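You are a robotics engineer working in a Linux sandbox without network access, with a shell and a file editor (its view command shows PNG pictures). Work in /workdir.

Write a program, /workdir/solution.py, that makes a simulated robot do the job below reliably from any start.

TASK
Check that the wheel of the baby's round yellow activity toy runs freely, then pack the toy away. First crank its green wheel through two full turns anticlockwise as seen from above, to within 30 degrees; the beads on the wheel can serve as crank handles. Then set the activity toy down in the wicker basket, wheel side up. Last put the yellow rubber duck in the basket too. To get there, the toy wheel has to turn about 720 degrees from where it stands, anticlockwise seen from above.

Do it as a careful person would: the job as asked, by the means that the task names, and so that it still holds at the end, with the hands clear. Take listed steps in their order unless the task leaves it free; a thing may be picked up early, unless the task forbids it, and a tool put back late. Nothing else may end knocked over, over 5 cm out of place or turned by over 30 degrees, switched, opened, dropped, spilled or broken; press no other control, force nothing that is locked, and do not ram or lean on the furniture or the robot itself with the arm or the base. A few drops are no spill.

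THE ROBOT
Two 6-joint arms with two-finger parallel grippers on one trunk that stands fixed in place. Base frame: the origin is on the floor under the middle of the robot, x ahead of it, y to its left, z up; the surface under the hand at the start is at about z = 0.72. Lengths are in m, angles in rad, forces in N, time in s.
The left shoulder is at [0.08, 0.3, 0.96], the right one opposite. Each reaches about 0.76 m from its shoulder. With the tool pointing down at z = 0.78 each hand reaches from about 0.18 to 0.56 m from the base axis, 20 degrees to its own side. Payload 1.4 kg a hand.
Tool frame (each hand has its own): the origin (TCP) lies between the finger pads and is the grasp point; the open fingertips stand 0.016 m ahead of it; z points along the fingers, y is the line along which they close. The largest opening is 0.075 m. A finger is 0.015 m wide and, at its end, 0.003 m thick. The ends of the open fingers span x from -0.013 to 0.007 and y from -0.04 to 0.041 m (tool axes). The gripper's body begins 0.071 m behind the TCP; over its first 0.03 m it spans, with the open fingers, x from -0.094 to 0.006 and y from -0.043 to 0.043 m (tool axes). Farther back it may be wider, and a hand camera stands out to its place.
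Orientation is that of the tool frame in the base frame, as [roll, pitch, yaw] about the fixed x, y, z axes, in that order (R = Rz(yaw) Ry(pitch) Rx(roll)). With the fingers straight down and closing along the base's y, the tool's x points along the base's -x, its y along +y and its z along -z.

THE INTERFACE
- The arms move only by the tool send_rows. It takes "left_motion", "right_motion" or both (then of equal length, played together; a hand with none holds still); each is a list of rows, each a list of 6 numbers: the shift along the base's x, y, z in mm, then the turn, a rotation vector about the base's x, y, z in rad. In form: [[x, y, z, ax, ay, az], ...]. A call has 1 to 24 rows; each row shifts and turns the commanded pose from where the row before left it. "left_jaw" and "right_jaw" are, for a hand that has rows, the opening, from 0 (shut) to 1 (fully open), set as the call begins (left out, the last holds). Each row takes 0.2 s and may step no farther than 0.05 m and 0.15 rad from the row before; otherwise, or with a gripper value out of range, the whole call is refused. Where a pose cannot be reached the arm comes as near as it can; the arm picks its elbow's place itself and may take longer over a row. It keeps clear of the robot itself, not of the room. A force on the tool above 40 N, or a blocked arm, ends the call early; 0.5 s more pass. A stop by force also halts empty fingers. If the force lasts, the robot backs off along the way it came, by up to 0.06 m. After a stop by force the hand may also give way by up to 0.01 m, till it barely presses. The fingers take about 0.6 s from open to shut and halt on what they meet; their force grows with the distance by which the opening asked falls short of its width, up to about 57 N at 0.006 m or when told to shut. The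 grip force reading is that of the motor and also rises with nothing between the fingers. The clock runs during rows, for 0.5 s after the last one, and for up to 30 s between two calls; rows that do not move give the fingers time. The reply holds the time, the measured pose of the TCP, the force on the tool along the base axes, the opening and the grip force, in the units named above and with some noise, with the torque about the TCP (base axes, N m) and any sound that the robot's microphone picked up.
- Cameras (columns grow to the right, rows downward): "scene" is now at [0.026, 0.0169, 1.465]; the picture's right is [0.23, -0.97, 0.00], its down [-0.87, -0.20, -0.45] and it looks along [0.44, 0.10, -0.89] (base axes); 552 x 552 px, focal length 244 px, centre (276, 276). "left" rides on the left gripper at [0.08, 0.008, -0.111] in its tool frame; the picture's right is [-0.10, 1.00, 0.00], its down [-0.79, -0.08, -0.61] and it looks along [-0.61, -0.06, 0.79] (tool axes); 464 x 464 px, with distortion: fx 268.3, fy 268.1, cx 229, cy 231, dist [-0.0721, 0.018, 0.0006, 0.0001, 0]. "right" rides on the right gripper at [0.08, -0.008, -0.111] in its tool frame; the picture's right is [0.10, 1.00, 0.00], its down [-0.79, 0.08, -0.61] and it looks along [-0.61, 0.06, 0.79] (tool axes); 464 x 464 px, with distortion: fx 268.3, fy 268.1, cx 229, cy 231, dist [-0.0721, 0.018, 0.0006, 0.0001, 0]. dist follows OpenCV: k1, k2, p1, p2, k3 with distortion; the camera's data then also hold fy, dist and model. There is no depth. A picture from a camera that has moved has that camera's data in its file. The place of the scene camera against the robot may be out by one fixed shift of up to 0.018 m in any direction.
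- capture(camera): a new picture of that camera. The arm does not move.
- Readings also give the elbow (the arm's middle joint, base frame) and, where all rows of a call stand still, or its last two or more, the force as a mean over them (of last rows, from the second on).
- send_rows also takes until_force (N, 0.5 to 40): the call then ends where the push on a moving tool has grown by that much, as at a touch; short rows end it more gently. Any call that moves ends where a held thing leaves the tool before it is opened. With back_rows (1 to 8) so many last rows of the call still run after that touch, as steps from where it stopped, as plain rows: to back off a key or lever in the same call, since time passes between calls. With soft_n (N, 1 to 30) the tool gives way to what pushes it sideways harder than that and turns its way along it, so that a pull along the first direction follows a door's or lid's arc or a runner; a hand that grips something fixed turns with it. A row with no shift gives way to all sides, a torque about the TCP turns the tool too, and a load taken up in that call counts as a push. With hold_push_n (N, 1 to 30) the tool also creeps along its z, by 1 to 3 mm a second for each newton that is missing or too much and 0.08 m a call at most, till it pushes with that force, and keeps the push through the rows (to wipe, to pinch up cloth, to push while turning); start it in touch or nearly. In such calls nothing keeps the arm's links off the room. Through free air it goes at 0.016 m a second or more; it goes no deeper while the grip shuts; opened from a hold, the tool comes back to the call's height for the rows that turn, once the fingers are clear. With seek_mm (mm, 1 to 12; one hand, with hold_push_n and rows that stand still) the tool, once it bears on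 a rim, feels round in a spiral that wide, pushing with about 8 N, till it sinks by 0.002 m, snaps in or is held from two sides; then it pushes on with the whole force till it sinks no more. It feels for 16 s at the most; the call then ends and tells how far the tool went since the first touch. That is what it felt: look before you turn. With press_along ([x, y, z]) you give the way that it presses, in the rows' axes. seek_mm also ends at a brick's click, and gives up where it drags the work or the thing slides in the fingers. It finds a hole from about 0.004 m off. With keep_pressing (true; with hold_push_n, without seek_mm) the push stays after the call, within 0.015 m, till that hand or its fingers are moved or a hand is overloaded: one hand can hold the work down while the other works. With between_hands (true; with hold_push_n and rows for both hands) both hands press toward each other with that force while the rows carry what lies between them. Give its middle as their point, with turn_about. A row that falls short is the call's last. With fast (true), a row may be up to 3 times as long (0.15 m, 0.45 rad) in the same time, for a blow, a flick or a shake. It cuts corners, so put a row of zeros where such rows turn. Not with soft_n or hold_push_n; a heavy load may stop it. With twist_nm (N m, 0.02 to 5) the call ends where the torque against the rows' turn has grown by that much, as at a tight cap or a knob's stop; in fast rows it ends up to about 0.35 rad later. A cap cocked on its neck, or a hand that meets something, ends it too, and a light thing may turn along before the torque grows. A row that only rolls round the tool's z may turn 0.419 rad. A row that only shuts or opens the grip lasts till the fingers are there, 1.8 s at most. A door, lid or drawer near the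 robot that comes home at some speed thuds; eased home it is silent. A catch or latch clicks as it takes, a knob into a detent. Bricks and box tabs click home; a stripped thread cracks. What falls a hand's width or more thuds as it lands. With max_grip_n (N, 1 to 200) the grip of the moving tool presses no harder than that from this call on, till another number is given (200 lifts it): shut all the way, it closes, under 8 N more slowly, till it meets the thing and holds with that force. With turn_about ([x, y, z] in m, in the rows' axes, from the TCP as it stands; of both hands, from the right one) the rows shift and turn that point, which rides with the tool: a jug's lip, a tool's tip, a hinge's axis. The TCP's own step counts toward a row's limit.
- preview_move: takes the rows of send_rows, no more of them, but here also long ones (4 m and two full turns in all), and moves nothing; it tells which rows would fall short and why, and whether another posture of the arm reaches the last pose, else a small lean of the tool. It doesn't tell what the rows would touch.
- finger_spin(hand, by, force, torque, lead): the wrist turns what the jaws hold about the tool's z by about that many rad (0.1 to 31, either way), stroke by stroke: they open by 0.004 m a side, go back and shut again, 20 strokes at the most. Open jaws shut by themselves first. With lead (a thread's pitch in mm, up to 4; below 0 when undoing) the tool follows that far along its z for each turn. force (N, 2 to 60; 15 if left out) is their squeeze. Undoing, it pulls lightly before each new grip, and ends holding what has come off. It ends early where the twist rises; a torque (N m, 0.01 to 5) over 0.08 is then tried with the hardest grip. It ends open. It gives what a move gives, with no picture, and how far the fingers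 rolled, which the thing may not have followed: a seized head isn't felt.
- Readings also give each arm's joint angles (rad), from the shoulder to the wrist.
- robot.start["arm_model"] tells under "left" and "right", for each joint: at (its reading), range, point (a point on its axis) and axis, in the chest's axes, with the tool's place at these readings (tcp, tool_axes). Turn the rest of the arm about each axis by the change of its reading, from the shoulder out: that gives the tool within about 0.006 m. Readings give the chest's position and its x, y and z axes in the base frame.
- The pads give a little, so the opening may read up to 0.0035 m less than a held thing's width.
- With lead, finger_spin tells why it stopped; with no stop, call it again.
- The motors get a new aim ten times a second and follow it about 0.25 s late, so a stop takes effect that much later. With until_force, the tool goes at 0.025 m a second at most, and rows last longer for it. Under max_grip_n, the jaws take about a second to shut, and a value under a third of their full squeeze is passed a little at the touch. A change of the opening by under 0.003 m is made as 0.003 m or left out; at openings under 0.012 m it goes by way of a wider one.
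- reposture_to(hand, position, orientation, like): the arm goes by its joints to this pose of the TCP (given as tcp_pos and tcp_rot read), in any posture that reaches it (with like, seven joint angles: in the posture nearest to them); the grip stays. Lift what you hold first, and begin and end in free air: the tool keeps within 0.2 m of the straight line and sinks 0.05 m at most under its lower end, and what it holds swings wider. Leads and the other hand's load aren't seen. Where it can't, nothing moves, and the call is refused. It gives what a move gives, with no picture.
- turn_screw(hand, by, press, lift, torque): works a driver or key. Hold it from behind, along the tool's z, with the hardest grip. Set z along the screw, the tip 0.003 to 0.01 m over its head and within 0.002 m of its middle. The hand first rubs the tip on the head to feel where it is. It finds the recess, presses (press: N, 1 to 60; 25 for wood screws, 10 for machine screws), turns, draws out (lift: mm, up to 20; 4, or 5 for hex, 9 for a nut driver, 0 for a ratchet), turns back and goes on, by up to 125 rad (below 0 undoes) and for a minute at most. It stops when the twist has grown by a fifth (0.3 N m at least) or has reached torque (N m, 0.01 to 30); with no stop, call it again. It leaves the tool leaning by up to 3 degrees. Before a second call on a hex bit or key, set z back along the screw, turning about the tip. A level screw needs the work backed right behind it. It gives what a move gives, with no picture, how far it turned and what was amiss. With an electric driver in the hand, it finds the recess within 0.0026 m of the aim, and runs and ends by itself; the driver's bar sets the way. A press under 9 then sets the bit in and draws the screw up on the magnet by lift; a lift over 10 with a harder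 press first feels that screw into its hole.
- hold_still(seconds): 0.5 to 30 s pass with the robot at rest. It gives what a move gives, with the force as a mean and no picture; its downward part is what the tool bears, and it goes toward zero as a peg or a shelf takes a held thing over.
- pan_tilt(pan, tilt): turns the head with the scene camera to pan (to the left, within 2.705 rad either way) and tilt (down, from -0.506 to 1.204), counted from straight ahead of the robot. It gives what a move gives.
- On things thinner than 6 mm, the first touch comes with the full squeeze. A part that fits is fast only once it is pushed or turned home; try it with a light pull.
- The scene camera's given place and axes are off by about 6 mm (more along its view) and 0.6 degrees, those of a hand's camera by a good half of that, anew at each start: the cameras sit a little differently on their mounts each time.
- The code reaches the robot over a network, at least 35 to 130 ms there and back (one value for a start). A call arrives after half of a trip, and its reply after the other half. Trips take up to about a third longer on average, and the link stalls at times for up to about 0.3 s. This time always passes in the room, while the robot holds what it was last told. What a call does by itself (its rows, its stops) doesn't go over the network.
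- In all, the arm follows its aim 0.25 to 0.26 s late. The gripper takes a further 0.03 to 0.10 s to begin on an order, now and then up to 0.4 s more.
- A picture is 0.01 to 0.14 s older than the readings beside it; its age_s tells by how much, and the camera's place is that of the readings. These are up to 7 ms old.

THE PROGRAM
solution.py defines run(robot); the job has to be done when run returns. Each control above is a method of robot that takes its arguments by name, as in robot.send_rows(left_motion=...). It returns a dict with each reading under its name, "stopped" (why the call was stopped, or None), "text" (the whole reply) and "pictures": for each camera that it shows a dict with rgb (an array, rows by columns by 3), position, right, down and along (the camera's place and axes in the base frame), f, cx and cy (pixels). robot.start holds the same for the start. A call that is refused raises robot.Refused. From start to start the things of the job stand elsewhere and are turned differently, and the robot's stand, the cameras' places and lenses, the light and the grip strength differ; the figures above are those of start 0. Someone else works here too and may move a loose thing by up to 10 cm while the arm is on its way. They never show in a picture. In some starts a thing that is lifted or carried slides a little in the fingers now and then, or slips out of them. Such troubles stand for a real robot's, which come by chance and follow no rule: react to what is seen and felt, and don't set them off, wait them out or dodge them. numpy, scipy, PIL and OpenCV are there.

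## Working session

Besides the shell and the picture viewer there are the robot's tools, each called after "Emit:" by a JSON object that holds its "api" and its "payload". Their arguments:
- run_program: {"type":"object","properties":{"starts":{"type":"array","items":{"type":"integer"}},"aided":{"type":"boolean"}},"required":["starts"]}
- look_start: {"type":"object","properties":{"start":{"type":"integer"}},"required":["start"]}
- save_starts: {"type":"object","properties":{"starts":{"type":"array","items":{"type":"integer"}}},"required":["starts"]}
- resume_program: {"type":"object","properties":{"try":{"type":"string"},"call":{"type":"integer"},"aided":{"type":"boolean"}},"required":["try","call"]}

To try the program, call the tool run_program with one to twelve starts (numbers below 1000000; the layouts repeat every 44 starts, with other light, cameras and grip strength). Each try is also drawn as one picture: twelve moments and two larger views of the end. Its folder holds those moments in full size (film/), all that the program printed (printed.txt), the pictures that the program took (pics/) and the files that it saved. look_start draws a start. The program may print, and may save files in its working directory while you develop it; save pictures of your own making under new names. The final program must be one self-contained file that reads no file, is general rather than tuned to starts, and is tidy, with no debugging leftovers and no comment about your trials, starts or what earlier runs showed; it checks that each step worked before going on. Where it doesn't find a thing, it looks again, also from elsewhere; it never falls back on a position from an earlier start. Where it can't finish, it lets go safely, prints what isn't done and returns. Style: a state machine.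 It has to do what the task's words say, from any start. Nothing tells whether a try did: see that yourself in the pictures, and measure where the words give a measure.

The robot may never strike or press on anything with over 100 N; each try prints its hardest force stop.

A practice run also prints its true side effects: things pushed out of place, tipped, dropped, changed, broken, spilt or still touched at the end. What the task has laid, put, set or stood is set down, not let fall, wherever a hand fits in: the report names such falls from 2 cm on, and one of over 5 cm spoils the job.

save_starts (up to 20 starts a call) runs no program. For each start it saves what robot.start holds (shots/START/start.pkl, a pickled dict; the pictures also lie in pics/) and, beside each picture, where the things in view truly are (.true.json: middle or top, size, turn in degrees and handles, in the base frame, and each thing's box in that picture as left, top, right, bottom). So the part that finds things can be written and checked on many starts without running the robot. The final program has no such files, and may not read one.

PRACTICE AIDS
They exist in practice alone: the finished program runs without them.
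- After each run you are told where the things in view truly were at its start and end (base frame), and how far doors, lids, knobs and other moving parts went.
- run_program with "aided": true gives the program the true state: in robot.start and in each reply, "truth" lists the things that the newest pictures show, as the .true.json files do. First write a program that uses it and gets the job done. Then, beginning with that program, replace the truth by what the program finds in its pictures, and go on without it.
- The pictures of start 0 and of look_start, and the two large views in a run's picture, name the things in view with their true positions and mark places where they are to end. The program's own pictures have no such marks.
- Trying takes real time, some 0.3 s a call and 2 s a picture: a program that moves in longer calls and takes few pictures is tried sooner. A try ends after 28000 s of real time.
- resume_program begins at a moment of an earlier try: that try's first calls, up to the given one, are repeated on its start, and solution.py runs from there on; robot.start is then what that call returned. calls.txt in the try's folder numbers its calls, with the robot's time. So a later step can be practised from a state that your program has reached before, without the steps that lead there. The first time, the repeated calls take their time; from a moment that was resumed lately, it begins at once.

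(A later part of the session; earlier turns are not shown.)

Emit:
{"api": "run_program", "payload": {"starts": [188,189,190,191,192,193,194,195,196,197,198,199]}}

```text
start 188: the program ran to its end; ended at 362 s after 335 calls; force stops 0; side effects: none; picture: runs/032_start188/film.png
truly, at the start (base frame, m): toy wheel middle [0.488, -0.044, 0.759], turned to 0.0 degrees (shut 0.0, open 180.0); baby activity toy middle [0.49, -0.044, 0.736], turned -101.0 degrees; wicker basket top [0.363, 0.252, 0.728], turned -19.0 degrees; rubber duck middle [0.595, -0.313, 0.758], turned 82.0 degrees; wicker basket middle [0.363, 0.252, 0.785], turned -19.0 degrees; toy car middle [0.3, -0.37, 0.751], turned -90.0 degrees; right toy key middle [0.444, -0.081, 0.754], slid to -0.0 (shut 0.0, open 0.003); left toy key middle [0.461, 0.007, 0.754], slid to -0.0 (shut 0.0, open 0.003); screwdriver middle [0.63, -0.518, 0.731], turned 84.0 degrees; screwdriver middle [0.668, 0.401, 0.733], turned 42.0 degrees
truly, at the end (base frame, m): toy wheel middle [0.42, 0.231, 0.767], turned to 713.5 degrees (shut 0.0, open 180.0); baby activity toy middle [0.422, 0.23, 0.744], turned -108.0 degrees; wicker basket top [0.363, 0.252, 0.728], turned -19.0 degrees; rubber duck middle [0.266, 0.256, 0.766], turned 58.0 degrees; wicker basket middle [0.363, 0.252, 0.785], turned -19.0 degrees; toy car middle [0.3, -0.37, 0.751], turned -90.0 degrees; cabinet top panel middle [0.284, -0.865, 0.74], turned -94.0 degrees; left toy key middle [0.399, 0.284, 0.762], slid to -0.0 (shut 0.0, open 0.003)
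truly, parts that move: toy wheel turns from 0 (shut) to 180 (open) degrees: 0 at the start, 0 to 718.4 on the way, 713.5 at the end; right toy key slides from 0 (shut) to 3 (open) mm: -0 at the start, -0 to -0 on the way, -0 at the end; left toy key slides from 0 (shut) to 3 (open) mm: -0 at the start, -0 to -0 on the way, -0 at the end; right orange cabinet door turns from 0 (shut) to 150 (open) degrees: 0 at the start, 0 to 0 on the way, 0 at the end; left orange cabinet door turns from 0 (shut) to 150 (open) degrees: 0 at the start, 0 to 0 on the way, 0 at the end
Done: the wheel turned 713 degrees; the toy and the duck are in the basket.

start 189: the program ran to its end; ended at 317 s after 262 calls; force stops 0; side effects: none; picture: runs/032_start189/film.png
truly, at the start (base frame, m): toy wheel middle [0.431, -0.178, 0.759], turned to 0.0 degrees (shut 0.0, open 180.0); baby activity toy middle [0.43, -0.177, 0.736], turned 46.0 degrees; wicker basket top [0.401, 0.174, 0.728], turned 3.0 degrees; rubber duck middle [0.693, -0.262, 0.758], turned -151.0 degrees; wicker basket middle [0.401, 0.174, 0.785], turned 3.0 degrees; left toy key middle [0.426, -0.236, 0.754], slid to -0.0 (shut 0.0, open 0.003); toy car middle [0.4, -0.42, 0.751], turned -90.0 degrees; right toy key middle [0.489, -0.171, 0.754], slid to -0.0 (shut 0.0, open 0.003); screwdriver middle [0.768, 0.351, 0.733], turned 42.0 degrees; screwdriver middle [0.73, -0.568, 0.731], turned 84.0 degrees
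truly, at the end (base frame, m): toy wheel middle [0.35, 0.169, 0.767], turned to 712.4 degrees (shut 0.0, open 180.0); baby activity toy middle [0.349, 0.17, 0.744], turned 19.0 degrees; wicker basket top [0.401, 0.174, 0.728], turned 3.0 degrees; rubber duck middle [0.501, 0.149, 0.766], turned -150.0 degrees; wicker basket middle [0.401, 0.174, 0.785], turned 3.0 degrees; toy car middle [0.4, -0.42, 0.751], turned -90.0 degrees
truly, parts that move: toy wheel turns from 0 (shut) to 180 (open) degrees: 0 at the start, -0.1 to 713.6 on the way, 712.4 at the end; left toy key slides from 0 (shut) to 3 (open) mm: -0 at the start, -0 to -0 on the way, -0 at the end; right toy key slides from 0 (shut) to 3 (open) mm: -0 at the start, -0 to -0 on the way, -0 at the end; right orange cabinet door turns from 0 (shut) to 150 (open) degrees: 0 at the start, 0 to 0 on the way, 0 at the end; left orange cabinet door turns from 0 (shut) to 150 (open) degrees: 0 at the start, 0 to 0 on the way, 0 at the end; right orange door handle screw turns from 0 (shut) to 720 (open) degrees: 0 at the start, 0 to 0 on the way, 0 at the end
Done: the wheel turned 713 degrees; the toy and the duck are in the basket.

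start 190: the program ran to its end; ended at 266 s after 195 calls; force stops 0; side effects: none; picture: runs/032_start190/film.png
truly, at the start (base frame, m): toy wheel middle [0.283, -0.277, 0.759], turned to 0.0 degrees (shut 0.0, open 180.0); baby activity toy middle [0.281, -0.276, 0.736], turned 88.0 degrees; wicker basket top [0.49, -0.037, 0.728], turned 145.0 degrees; wicker basket middle [0.49, -0.037, 0.785], turned 145.0 degrees; left toy key middle [0.317, -0.323, 0.754], slid to -0.0 (shut 0.0, open 0.003); right toy key middle [0.321, -0.233, 0.754], slid to -0.0 (shut 0.0, open 0.003); microfibre cloth middle [0.731, -0.491, 0.726], its own corners [[0.685, -0.389, 0.723], [0.603, -0.501, 0.732], [0.796, -0.458, 0.728], [0.859, -0.479, 0.724]], 62% lying open; toy car middle [0.021, -0.474, 0.751], turned -135.0 degrees
truly, at the end (base frame, m): toy wheel middle [0.452, -0.008, 0.767], turned to 712.8 degrees (shut 0.0, open 180.0); baby activity toy middle [0.45, -0.007, 0.744], turned 61.0 degrees; wicker basket top [0.49, -0.037, 0.728], turned 145.0 degrees; rubber duck middle [0.551, -0.115, 0.766], turned 121.0 degrees; wicker basket middle [0.49, -0.037, 0.785], turned 145.0 degrees; toy car middle [0.021, -0.474, 0.751], turned -135.0 degrees; screwdriver middle [0.15, -0.812, 0.731], turned 39.0 degrees
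truly, parts that move: toy wheel turns from 0 (shut) to 180 (open) degrees: 0 at the start, 0 to 718.9 on the way, 712.8 at the end; left toy key slides from 0 (shut) to 3 (open) mm: -0 at the start, -0 to -0 on the way, -0 at the end; right toy key slides from 0 (shut) to 3 (open) mm: -0 at the start, -0 to -0 on the way, -0 at the end; right orange cabinet door turns from 0 (shut) to 150 (open) degrees: 0 at the start, 0 to 0 on the way, 0 at the end; left orange cabinet door turns from 0 (shut) to 150 (open) degrees: 0 at the start, 0 to 0 on the way, 0 at the end
Done: the wheel turned 712 degrees; the toy and the duck are in the basket.

start 191: the program ran to its end; ended at 380 s after 346 calls; force stops 0; side effects: none; picture: runs/032_start191/film.png
truly, at the start (base frame, m): toy wheel middle [0.494, -0.072, 0.759], turned to 0.0 degrees (shut 0.0, open 180.0); baby activity toy middle [0.494, -0.074, 0.736], turned 180.0 degrees; wicker basket top [0.435, 0.271, 0.728], turned -174.0 degrees; rubber duck middle [0.489, -0.336, 0.758], turned 139.0 degrees; wicker basket middle [0.435, 0.271, 0.785], turned -174.0 degrees; toy car middle [0.35, -0.37, 0.751], turned -90.0 degrees; right toy key middle [0.449, -0.036, 0.754], slid to -0.0 (shut 0.0, open 0.003); left toy key middle [0.539, -0.036, 0.754], slid to -0.0 (shut 0.0, open 0.003); screwdriver middle [0.718, 0.401, 0.733], turned 42.0 degrees; screwdriver middle [0.68, -0.518, 0.731], turned 84.0 degrees
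truly, at the end (base frame, m): toy wheel middle [0.388, 0.266, 0.767], turned to 713.2 degrees (shut 0.0, open 180.0); baby activity toy middle [0.388, 0.264, 0.744], turned -172.0 degrees; wicker basket top [0.435, 0.271, 0.728], turned -174.0 degrees; rubber duck middle [0.53, 0.307, 0.766], turned 170.0 degrees; wicker basket middle [0.435, 0.271, 0.785], turned -174.0 degrees; toy car middle [0.35, -0.37, 0.751], turned -90.0 degrees; right toy key middle [0.338, 0.295, 0.762], slid to -0.0 (shut 0.0, open 0.003); left toy key middle [0.427, 0.308, 0.762], slid to -0.0 (shut 0.0, open 0.003); cabinet top panel middle [0.334, -0.865, 0.74], turned -94.0 degrees
truly, parts that move: toy wheel turns from 0 (shut) to 180 (open) degrees: 0 at the start, -0.1 to 716.6 on the way, 713.2 at the end; right toy key slides from 0 (shut) to 3 (open) mm: -0 at the start, -0 to -0 on the way, -0 at the end; left toy key slides from 0 (shut) to 3 (open) mm: -0 at the start, -0 to -0 on the way, -0 at the end; left teal door handle screw turns from 0 (shut) to 720 (open) degrees: -0 at the start, -0 to -0 on the way, -0 at the end; left pink door pivot pin slides from 0 (shut) to 8 (open) mm: -0 at the start, -0 to -0 on the way, -0 at the end; left pink door handle screw turns from 0 (shut) to 720 (open) degrees: -0 at the start, -0 to -0 on the way, -0 at the end; left teal door pivot pin slides from 0 (shut) to 8 (open) mm: -0 at the start, -0 to -0 on the way, -0 at the end
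Done: the wheel turned 713 degrees; the toy and the duck are in the basket.

start 192: the program ran to its end; ended at 351 s after 276 calls; force stops 0; side effects: none; picture: runs/032_start192/film.png
truly, at the start (base frame, m): toy wheel middle [0.354, -0.151, 0.759], turned to 0.0 degrees (shut 0.0, open 180.0); baby activity toy middle [0.356, -0.152, 0.736], turned -129.0 degrees; wicker basket top [0.464, 0.229, 0.728], turned -85.0 degrees; rubber duck middle [0.561, -0.212, 0.758], turned 28.0 degrees; wicker basket middle [0.464, 0.229, 0.785], turned -85.0 degrees; toy car middle [0.35, -0.42, 0.751], turned -90.0 degrees; right toy key middle [0.298, -0.163, 0.754], slid to -0.0 (shut 0.0, open 0.003); left toy key middle [0.354, -0.093, 0.754], slid to -0.0 (shut 0.0, open 0.003); screwdriver middle [0.718, 0.351, 0.733], turned 42.0 degrees; screwdriver middle [0.68, -0.568, 0.731], turned 84.0 degrees; loose right pink cabinet door middle [0.692, 0.627, 0.855], turned 132.0 degrees
truly, at the end (base frame, m): toy wheel middle [0.473, 0.177, 0.767], turned to 706.9 degrees (shut 0.0, open 180.0); baby activity toy middle [0.473, 0.175, 0.744], turned 180.0 degrees; wicker basket top [0.464, 0.229, 0.728], turned -85.0 degrees; rubber duck middle [0.426, 0.313, 0.766], turned 126.0 degrees; wicker basket middle [0.464, 0.229, 0.785], turned -85.0 degrees; toy car middle [0.35, -0.42, 0.751], turned -90.0 degrees
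truly, parts that move: toy wheel turns from 0 (shut) to 180 (open) degrees: 0 at the start, -0.1 to 712.8 on the way, 706.9 at the end; right toy key slides from 0 (shut) to 3 (open) mm: -0 at the start, -0 to -0 on the way, -0 at the end; left toy key slides from 0 (shut) to 3 (open) mm: -0 at the start, -0 to -0 on the way, -0 at the end; right orange cabinet door turns from 0 (shut) to 150 (open) degrees: 0 at the start, 0 to 0 on the way, 0 at the end; left orange cabinet door turns from 0 (shut) to 150 (open) degrees: 0 at the start, 0 to 0 on the way, 0 at the end
Setback: the activity toy slipped out of the left hand
Done: the wheel turned 707 degrees; the toy and the duck are in the basket.

start 193: the program ran to its end; ended at 339 s after 307 calls; force stops 0; side effects: none; picture: runs/032_start193/film.png
truly, at the start (base frame, m): toy wheel middle [0.413, 0.02, 0.759], turned to 0.0 degrees (shut 0.0, open 180.0); baby activity toy middle [0.411, 0.02, 0.736], turned 92.0 degrees; wicker basket top [0.444, 0.272, 0.728], turned 173.0 degrees; rubber duck middle [0.452, -0.166, 0.758], turned -122.0 degrees; wicker basket middle [0.444, 0.272, 0.785], turned 173.0 degrees; toy car middle [0.35, -0.37, 0.751], turned -90.0 degrees; right toy key middle [0.447, 0.066, 0.754], slid to -0.0 (shut 0.0, open 0.003); left toy key middle [0.451, -0.024, 0.754], slid to -0.0 (shut 0.0, open 0.003); screwdriver middle [0.68, -0.518, 0.731], turned 84.0 degrees; screwdriver middle [0.718, 0.401, 0.733], turned 42.0 degrees
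truly, at the end (base frame, m): toy wheel middle [0.396, 0.276, 0.767], turned to 720.2 degrees (shut 0.0, open 180.0); baby activity toy middle [0.394, 0.276, 0.744], turned 80.0 degrees; wicker basket top [0.444, 0.272, 0.728], turned 173.0 degrees; rubber duck middle [0.529, 0.215, 0.766], turned -81.0 degrees; wicker basket middle [0.444, 0.272, 0.785], turned 173.0 degrees; toy car middle [0.35, -0.37, 0.751], turned -90.0 degrees; cabinet top panel middle [0.334, -0.865, 0.74], turned -94.0 degrees; right toy key middle [0.439, 0.314, 0.762], slid to -0.0 (shut 0.0, open 0.003)
truly, parts that move: toy wheel turns from 0 (shut) to 180 (open) degrees: 0 at the start, 0 to 720.2 on the way, 720.2 at the end; right toy key slides from 0 (shut) to 3 (open) mm: -0 at the start, -0 to -0 on the way, -0 at the end; left toy key slides from 0 (shut) to 3 (open) mm: -0 at the start, -0 to -0 on the way, -0 at the end; right pink door pivot pin slides from 0 (shut) to 8 (open) mm: -0 at the start, -0 to -0 on the way, -0 at the end; left pink door handle screw turns from 0 (shut) to 720 (open) degrees: -0 at the start, -0 to -0 on the way, -0 at the end; loose left panel upper front barb slides from 0 (shut) to 4 (open) mm: -0 at the start, -0 to -0 on the way, -0 at the end; loose right panel upper rear barb slides from 0 (shut) to 4 (open) mm: -0 at the start, -0 to -0 on the way, -0 at the end; left teal door pivot pin slides from 0 (shut) to 8 (open) mm: -0 at the start, -0 to -0 on the way, -0 at the end
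Done: the wheel turned 721 degrees; the toy and the duck are in the basket.

start 194: the program ran to its end; ended at 385 s after 324 calls; force stops 0; side effects: none; picture: runs/032_start194/film.png
truly, at the start (base frame, m): toy wheel middle [0.265, -0.136, 0.759], turned to 0.0 degrees (shut 0.0, open 180.0); baby activity toy middle [0.264, -0.134, 0.736], turned 32.0 degrees; wicker basket top [0.433, 0.2, 0.728], turned -80.0 degrees; rubber duck middle [0.559, -0.3, 0.758], turned 73.0 degrees; wicker basket middle [0.433, 0.2, 0.785], turned -80.0 degrees; toy car middle [0.3, -0.42, 0.751], turned -90.0 degrees; right toy key middle [0.322, -0.142, 0.754], slid to -0.0 (shut 0.0, open 0.003); left toy key middle [0.246, -0.19, 0.754], slid to -0.0 (shut 0.0, open 0.003); screwdriver middle [0.668, 0.351, 0.733], turned 42.0 degrees; screwdriver middle [0.63, -0.568, 0.731], turned 84.0 degrees; loose right pink cabinet door middle [0.642, 0.627, 0.855], turned 132.0 degrees; loose left teal cabinet door middle [0.694, 0.61, 0.75], turned 117.0 degrees
truly, at the end (base frame, m): toy wheel middle [0.43, 0.237, 0.767], turned to 718.7 degrees (shut 0.0, open 180.0); baby activity toy middle [0.428, 0.236, 0.744], turned 113.0 degrees; wicker basket top [0.433, 0.2, 0.728], turned -80.0 degrees; rubber duck middle [0.475, 0.098, 0.766], turned 75.0 degrees; wicker basket middle [0.433, 0.2, 0.785], turned -80.0 degrees; toy car middle [0.3, -0.42, 0.751], turned -90.0 degrees; right toy key middle [0.446, 0.292, 0.762], slid to -0.0 (shut 0.0, open 0.003)
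truly, parts that move: toy wheel turns from 0 (shut) to 180 (open) degrees: 0 at the start, -1.2 to 721.6 on the way, 718.7 at the end; right toy key slides from 0 (shut) to 3 (open) mm: -0 at the start, -0 to -0 on the way, -0 at the end; left toy key slides from 0 (shut) to 3 (open) mm: -0 at the start, -0 to -0 on the way, -0 at the end; right pink door pivot pin slides from 0 (shut) to 8 (open) mm: -0 at the start, -0 to -0 on the way, -0 at the end; right orange cabinet door turns from 0 (shut) to 150 (open) degrees: 0 at the start, 0 to 0 on the way, 0 at the end; left orange cabinet door turns from 0 (shut) to 150 (open) degrees: 0 at the start, 0 to 0 on the way, 0 at the end; left teal door handle screw turns from 0 (shut) to 720 (open) degrees: -0 at the start, -0 to -0 on the way, -0 at the end; left pink door pivot pin slides from 0 (shut) to 8 (open) mm: -0 at the start, -0 to -0 on the way, -0 at the end
Done: the wheel turned 719 degrees; the toy and the duck are in the basket.

start 195: the program ran to its end; ended at 348 s after 278 calls; force stops 0; side effects: none; picture: runs/032_start195/film.png
truly, at the start (base frame, m): toy wheel middle [0.39, -0.059, 0.759], turned to 0.0 degrees (shut 0.0, open 180.0); baby activity toy middle [0.388, -0.058, 0.736], turned 71.0 degrees; wicker basket top [0.451, 0.269, 0.728], turned 10.0 degrees; rubber duck middle [0.678, -0.233, 0.758], turned -167.0 degrees; wicker basket middle [0.451, 0.269, 0.785], turned 10.0 degrees; toy car middle [0.4, -0.32, 0.751], turned -90.0 degrees; left toy key middle [0.41, -0.113, 0.754], slid to -0.0 (shut 0.0, open 0.003); right toy key middle [0.438, -0.028, 0.754], slid to -0.0 (shut 0.0, open 0.003); screwdriver middle [0.73, -0.468, 0.731], turned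 84.0 degrees; screwdriver middle [0.768, 0.451, 0.733], turned 42.0 degrees
truly, at the end (base frame, m): toy wheel middle [0.495, 0.274, 0.767], turned to 720.0 degrees (shut 0.0, open 180.0); baby activity toy middle [0.493, 0.274, 0.744], turned 102.0 degrees; wicker basket top [0.451, 0.269, 0.728], turned 10.0 degrees; rubber duck middle [0.348, 0.29, 0.766], turned -44.0 degrees; wicker basket middle [0.451, 0.269, 0.785], turned 10.0 degrees; cabinet top panel middle [0.384, -0.815, 0.74], turned -94.0 degrees; toy car middle [0.4, -0.32, 0.751], turned -90.0 degrees
truly, parts that move: toy wheel turns from 0 (shut) to 180 (open) degrees: 0 at the start, 0 to 722.8 on the way, 720 at the end; left toy key slides from 0 (shut) to 3 (open) mm: -0 at the start, -0 to -0 on the way, -0 at the end; right toy key slides from 0 (shut) to 3 (open) mm: -0 at the start, -0 to -0 on the way, -0 at the end; left teal door pivot pin slides from 0 (shut) to 8 (open) mm: -0 at the start, -0 to -0 on the way, -0 at the end; right orange cabinet door turns from 0 (shut) to 150 (open) degrees: 0 at the start, 0 to 0 on the way, 0 at the end; right orange door handle screw turns from 0 (shut) to 720 (open) degrees: 0 at the start, 0 to 0 on the way, 0 at the end
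Setback: the activity toy slipped out of the left hand
Done: the wheel turned 720 degrees; the toy and the duck are in the basket.

start 196: the program ran to its end; ended at 372 s after 323 calls; force stops 0; side effects: none; picture: runs/032_start196/film.png
truly, at the start (base frame, m): toy wheel middle [0.342, -0.082, 0.759], turned to 0.0 degrees (shut 0.0, open 180.0); baby activity toy middle [0.343, -0.08, 0.736], turned -23.0 degrees; wicker basket top [0.386, 0.271, 0.728], turned -89.0 degrees; rubber duck middle [0.455, -0.267, 0.758], turned -105.0 degrees; wicker basket middle [0.386, 0.271, 0.785], turned -89.0 degrees; toy car middle [0.3, -0.37, 0.751], turned -90.0 degrees; right toy key middle [0.369, -0.133, 0.754], slid to -0.0 (shut 0.0, open 0.003); left toy key middle [0.287, -0.097, 0.754], slid to -0.0 (shut 0.0, open 0.003); screwdriver middle [0.668, 0.401, 0.733], turned 42.0 degrees; screwdriver middle [0.63, -0.518, 0.731], turned 84.0 degrees; loose right pink cabinet door middle [0.642, 0.677, 0.855], turned 132.0 degrees
truly, at the end (base frame, m): toy wheel middle [0.387, 0.32, 0.767], turned to 721.8 degrees (shut 0.0, open 180.0); baby activity toy middle [0.386, 0.322, 0.744], turned 11.0 degrees; wicker basket top [0.386, 0.271, 0.728], turned -89.0 degrees; rubber duck middle [0.353, 0.175, 0.766], turned -69.0 degrees; wicker basket middle [0.386, 0.271, 0.785], turned -89.0 degrees; toy car middle [0.3, -0.37, 0.751], turned -90.0 degrees; left toy key middle [0.349, 0.276, 0.762], slid to -0.0 (shut 0.0, open 0.003); cabinet top panel middle [0.284, -0.865, 0.74], turned -94.0 degrees; right toy key middle [0.437, 0.293, 0.762], slid to -0.0 (shut 0.0, open 0.003)
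truly, parts that move: toy wheel turns from 0 (shut) to 180 (open) degrees: 0 at the start, 0 to 724.3 on the way, 721.8 at the end; right toy key slides from 0 (shut) to 3 (open) mm: -0 at the start, -0 to -0 on the way, -0 at the end; left toy key slides from 0 (shut) to 3 (open) mm: -0 at the start, -0 to -0 on the way, -0 at the end; right pink door pivot pin slides from 0 (shut) to 8 (open) mm: -0 at the start, -0 to -0 on the way, -0 at the end; left teal door pivot pin slides from 0 (shut) to 8 (open) mm: -0 at the start, -0 to -0 on the way, -0 at the end; left pink door pivot pin slides from 0 (shut) to 8 (open) mm: -0 at the start, -0 to -0 on the way, -0 at the end; left pink door handle screw turns from 0 (shut) to 720 (open) degrees: -0 at the start, -0 to -0 on the way, -0 at the end
Setback: the activity toy slipped out of the left hand
Setback: the activity toy slipped out of the left hand
Done: the wheel turned 722 degrees; the toy and the duck are in the basket.

start 197: the program ran to its end; ended at 463 s after 426 calls; force stops 0; side effects: none; picture: runs/032_start197/film.png
truly, at the start (base frame, m): toy wheel middle [0.591, -0.103, 0.759], turned to 0.0 degrees (shut 0.0, open 180.0); baby activity toy middle [0.591, -0.101, 0.736], turned 2.0 degrees; wicker basket top [0.398, 0.148, 0.728], turned -2.0 degrees; rubber duck middle [0.675, -0.272, 0.758], turned 143.0 degrees; wicker basket middle [0.398, 0.148, 0.785], turned -2.0 degrees; toy car middle [0.4, -0.42, 0.751], turned -90.0 degrees; screwdriver middle [0.768, 0.351, 0.733], turned 42.0 degrees; screwdriver middle [0.73, -0.568, 0.731], turned 84.0 degrees
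truly, at the end (base frame, m): toy wheel middle [0.453, 0.141, 0.767], turned to 728.9 degrees (shut 0.0, open 180.0); baby activity toy middle [0.453, 0.143, 0.744], turned 4.0 degrees; wicker basket top [0.398, 0.151, 0.728], turned -1.0 degrees; rubber duck middle [0.307, 0.186, 0.766], turned -37.0 degrees; wicker basket middle [0.398, 0.151, 0.785], turned -1.0 degrees; toy car middle [0.4, -0.42, 0.751], turned -90.0 degrees
truly, parts that move: toy wheel turns from 0 (shut) to 180 (open) degrees: 0 at the start, 0 to 729.9 on the way, 728.9 at the end; left toy key slides from 0 (shut) to 3 (open) mm: -0 at the start, -0 to -0 on the way, -0 at the end; right toy key slides from 0 (shut) to 3 (open) mm: -0 at the start, -0 to -0 on the way, -0 at the end; right pink door pivot pin slides from 0 (shut) to 8 (open) mm: -0 at the start, -0 to -0 on the way, -0 at the end; left teal door pivot pin slides from 0 (shut) to 8 (open) mm: -0 at the start, -0 to -0 on the way, -0 at the end; left pink door pivot pin slides from 0 (shut) to 8 (open) mm: -0 at the start, -0 to -0 on the way, -0 at the end; right orange cabinet door turns from 0 (shut) to 150 (open) degrees: 0 at the start, 0 to 0 on the way, 0 at the end; left orange cabinet door turns from 0 (shut) to 150 (open) degrees: 0 at the start, 0 to 0 on the way, 0 at the end
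Done: the wheel turned 729 degrees; the toy and the duck are in the basket.

start 198: the program ran to its end; ended at 320 s after 271 calls; force stops 0; side effects: none; picture: runs/032_start198/film.png
truly, at the start (base frame, m): toy wheel middle [0.295, -0.043, 0.759], turned to 0.0 degrees (shut 0.0, open 180.0); baby activity toy middle [0.293, -0.042, 0.736], turned 66.0 degrees; wicker basket top [0.401, 0.237, 0.728], turned 171.0 degrees; rubber duck middle [0.59, -0.12, 0.758], turned -139.0 degrees; wicker basket middle [0.401, 0.237, 0.785], turned 171.0 degrees; toy car middle [0.35, -0.37, 0.751], turned -90.0 degrees; left toy key middle [0.31, -0.099, 0.754], slid to -0.0 (shut 0.0, open 0.003); right toy key middle [0.346, -0.016, 0.754], slid to -0.0 (shut 0.0, open 0.003); screwdriver middle [0.68, -0.518, 0.731], turned 84.0 degrees; screwdriver middle [0.718, 0.401, 0.733], turned 42.0 degrees; left teal door handle screw middle [0.648, 0.532, 0.754], turned to -0.0 degrees (shut 0.0, open 720.0); left pink door handle screw middle [0.69, 0.562, 0.806], turned to -0.0 degrees (shut 0.0, open 720.0)
truly, at the end (base frame, m): toy wheel middle [0.356, 0.244, 0.767], turned to 721.2 degrees (shut 0.0, open 180.0); baby activity toy middle [0.354, 0.244, 0.744], turned 80.0 degrees; wicker basket top [0.401, 0.237, 0.728], turned 171.0 degrees; rubber duck middle [0.488, 0.179, 0.766], turned -109.0 degrees; wicker basket middle [0.401, 0.237, 0.785], turned 171.0 degrees; toy car middle [0.35, -0.37, 0.751], turned -90.0 degrees; right toy key middle [0.399, 0.282, 0.762], slid to -0.0 (shut 0.0, open 0.003); cabinet top panel middle [0.334, -0.865, 0.74], turned -94.0 degrees
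truly, parts that move: toy wheel turns from 0 (shut) to 180 (open) degrees: 0 at the start, 0 to 721.2 on the way, 721.2 at the end; left toy key slides from 0 (shut) to 3 (open) mm: -0 at the start, -0 to -0 on the way, -0 at the end; right toy key slides from 0 (shut) to 3 (open) mm: -0 at the start, -0 to -0 on the way, -0 at the end; left teal door handle screw turns from 0 (shut) to 720 (open) degrees: -0 at the start, -0 to -0 on the way, -0 at the end; left pink door handle screw turns from 0 (shut) to 720 (open) degrees: -0 at the start, -0 to -0 on the way, -0 at the end; left teal door pivot pin slides from 0 (shut) to 8 (open) mm: -0 at the start, -0 to -0 on the way, -0 at the end; left pink door pivot pin slides from 0 (shut) to 8 (open) mm: -0 at the start, -0 to -0 on the way, -0 at the end; left orange cabinet door turns from 0 (shut) to 150 (open) degrees: 0 at the start, 0 to 0 on the way, 0 at the end
Done: the wheel turned 721 degrees; the toy and the duck are in the basket.

start 199: the program ran to its end; ended at 376 s after 314 calls; force stops 0; side effects: none; picture: runs/032_start199/film.png
truly, at the start (base frame, m): toy wheel middle [0.382, -0.159, 0.759], turned to 0.0 degrees (shut 0.0, open 180.0); baby activity toy middle [0.38, -0.158, 0.736], turned 68.0 degrees; wicker basket top [0.394, 0.255, 0.728], turned 108.0 degrees; rubber duck middle [0.676, -0.254, 0.758], turned 176.0 degrees; wicker basket middle [0.394, 0.255, 0.785], turned 108.0 degrees; left toy key middle [0.399, -0.214, 0.754], slid to -0.0 (shut 0.0, open 0.003); toy car middle [0.35, -0.37, 0.751], turned -90.0 degrees; right toy key middle [0.432, -0.13, 0.754], slid to -0.0 (shut 0.0, open 0.003); screwdriver middle [0.718, 0.401, 0.733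], turned 42.0 degrees
truly, at the end (base frame, m): toy wheel middle [0.385, 0.298, 0.767], turned to 722.3 degrees (shut 0.0, open 180.0); baby activity toy middle [0.383, 0.298, 0.744], turned 103.0 degrees; wicker basket top [0.394, 0.255, 0.728], turned 108.0 degrees; rubber duck middle [0.387, 0.141, 0.766], turned 55.0 degrees; wicker basket middle [0.394, 0.255, 0.785], turned 108.0 degrees; toy car middle [0.35, -0.37, 0.751], turned -90.0 degrees; right toy key middle [0.409, 0.35, 0.762], slid to -0.0 (shut 0.0, open 0.003); cabinet top panel middle [0.334, -0.865, 0.74], turned -94.0 degrees
truly, parts that move: toy wheel turns from 0 (shut) to 180 (open) degrees: 0 at the start, 0 to 722.4 on the way, 722.3 at the end; left toy key slides from 0 (shut) to 3 (open) mm: -0 at the start, -0 to -0 on the way, -0 at the end; right toy key slides from 0 (shut) to 3 (open) mm: -0 at the start, -0 to -0 on the way, -0 at the end; right pink door pivot pin slides from 0 (shut) to 8 (open) mm: -0 at the start, -0 to -0 on the way, -0 at the end; left teal door pivot pin slides from 0 (shut) to 8 (open) mm: -0 at the start, -0 to -0 on the way, -0 at the end; left teal door handle screw turns from 0 (shut) to 720 (open) degrees: -0 at the start, -0 to -0 on the way, -0 at the end; right orange cabinet door turns from 0 (shut) to 150 (open) degrees: 0 at the start, 0 to 0 on the way, 0 at the end; left orange cabinet door turns from 0 (shut) to 150 (open) degrees: 0 at the start, 0 to 0 on the way, 0 at the end
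Done: the wheel turned 722 degrees; the toy and the duck are in the basket.
```

View /workdir/runs/032_start196/film.png

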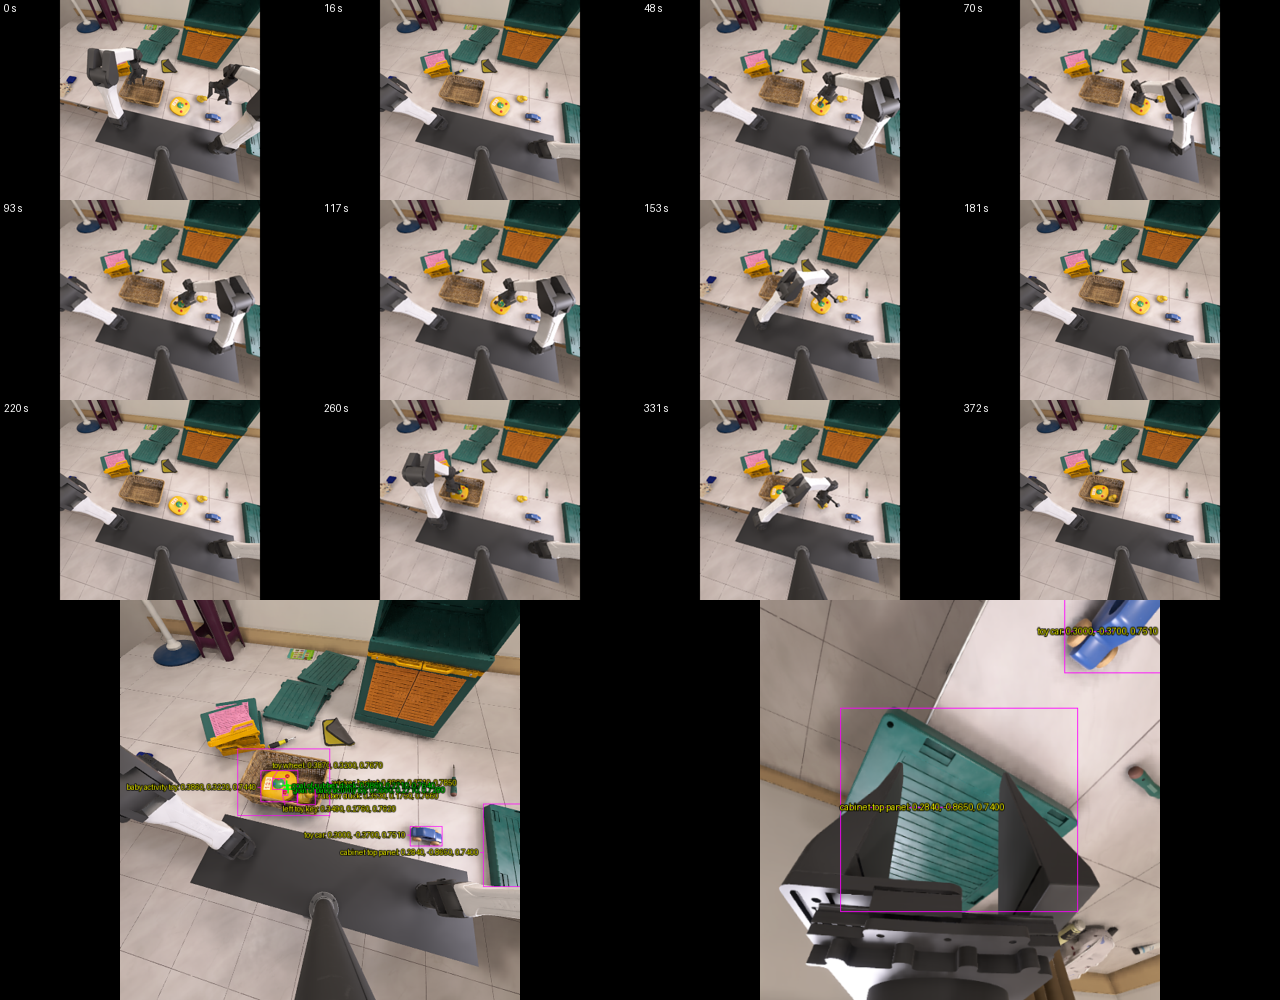

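```bash
cd /workdir && ls runs/032_start196; sed -n 125,215p runs/032_start196/calls.txt | cut -c1-130 | awk 'NR%1==0' | head -30; grep -n -i "left the tool\|thud" runs/03[12]_*/calls.txt | cut -c1-200 | head
```

```text
calls.txt
film
film.png
pics
printed.txt
solution.py
125 145.0 s preview_move
126 150.3 s send_rows
127 152.7 s send_rows
128 153.4 s reposture_to
129 154.7 s send_rows
130 154.7 s capture
131 156.2 s send_rows
132 157.0 s send_rows
133 157.8 s send_rows
134 157.9 s capture
135 158.9 s send_rows
136 159.6 s send_rows
137 160.4 s send_rows
138 161.1 s send_rows
139 161.9 s send_rows
140 162.6 s send_rows
141 163.4 s send_rows
142 163.4 s capture
143 164.3 s send_rows
144 165.0 s send_rows
145 165.8 s send_rows
146 166.5 s send_rows
147 166.6 s capture
148 168.1 s send_rows
149 169.8 s send_rows
150 169.9 s capture
151 170.0 s preview_move
152 171.7 s send_rows
153 172.5 s send_rows
154 173.6 s send_rows
```

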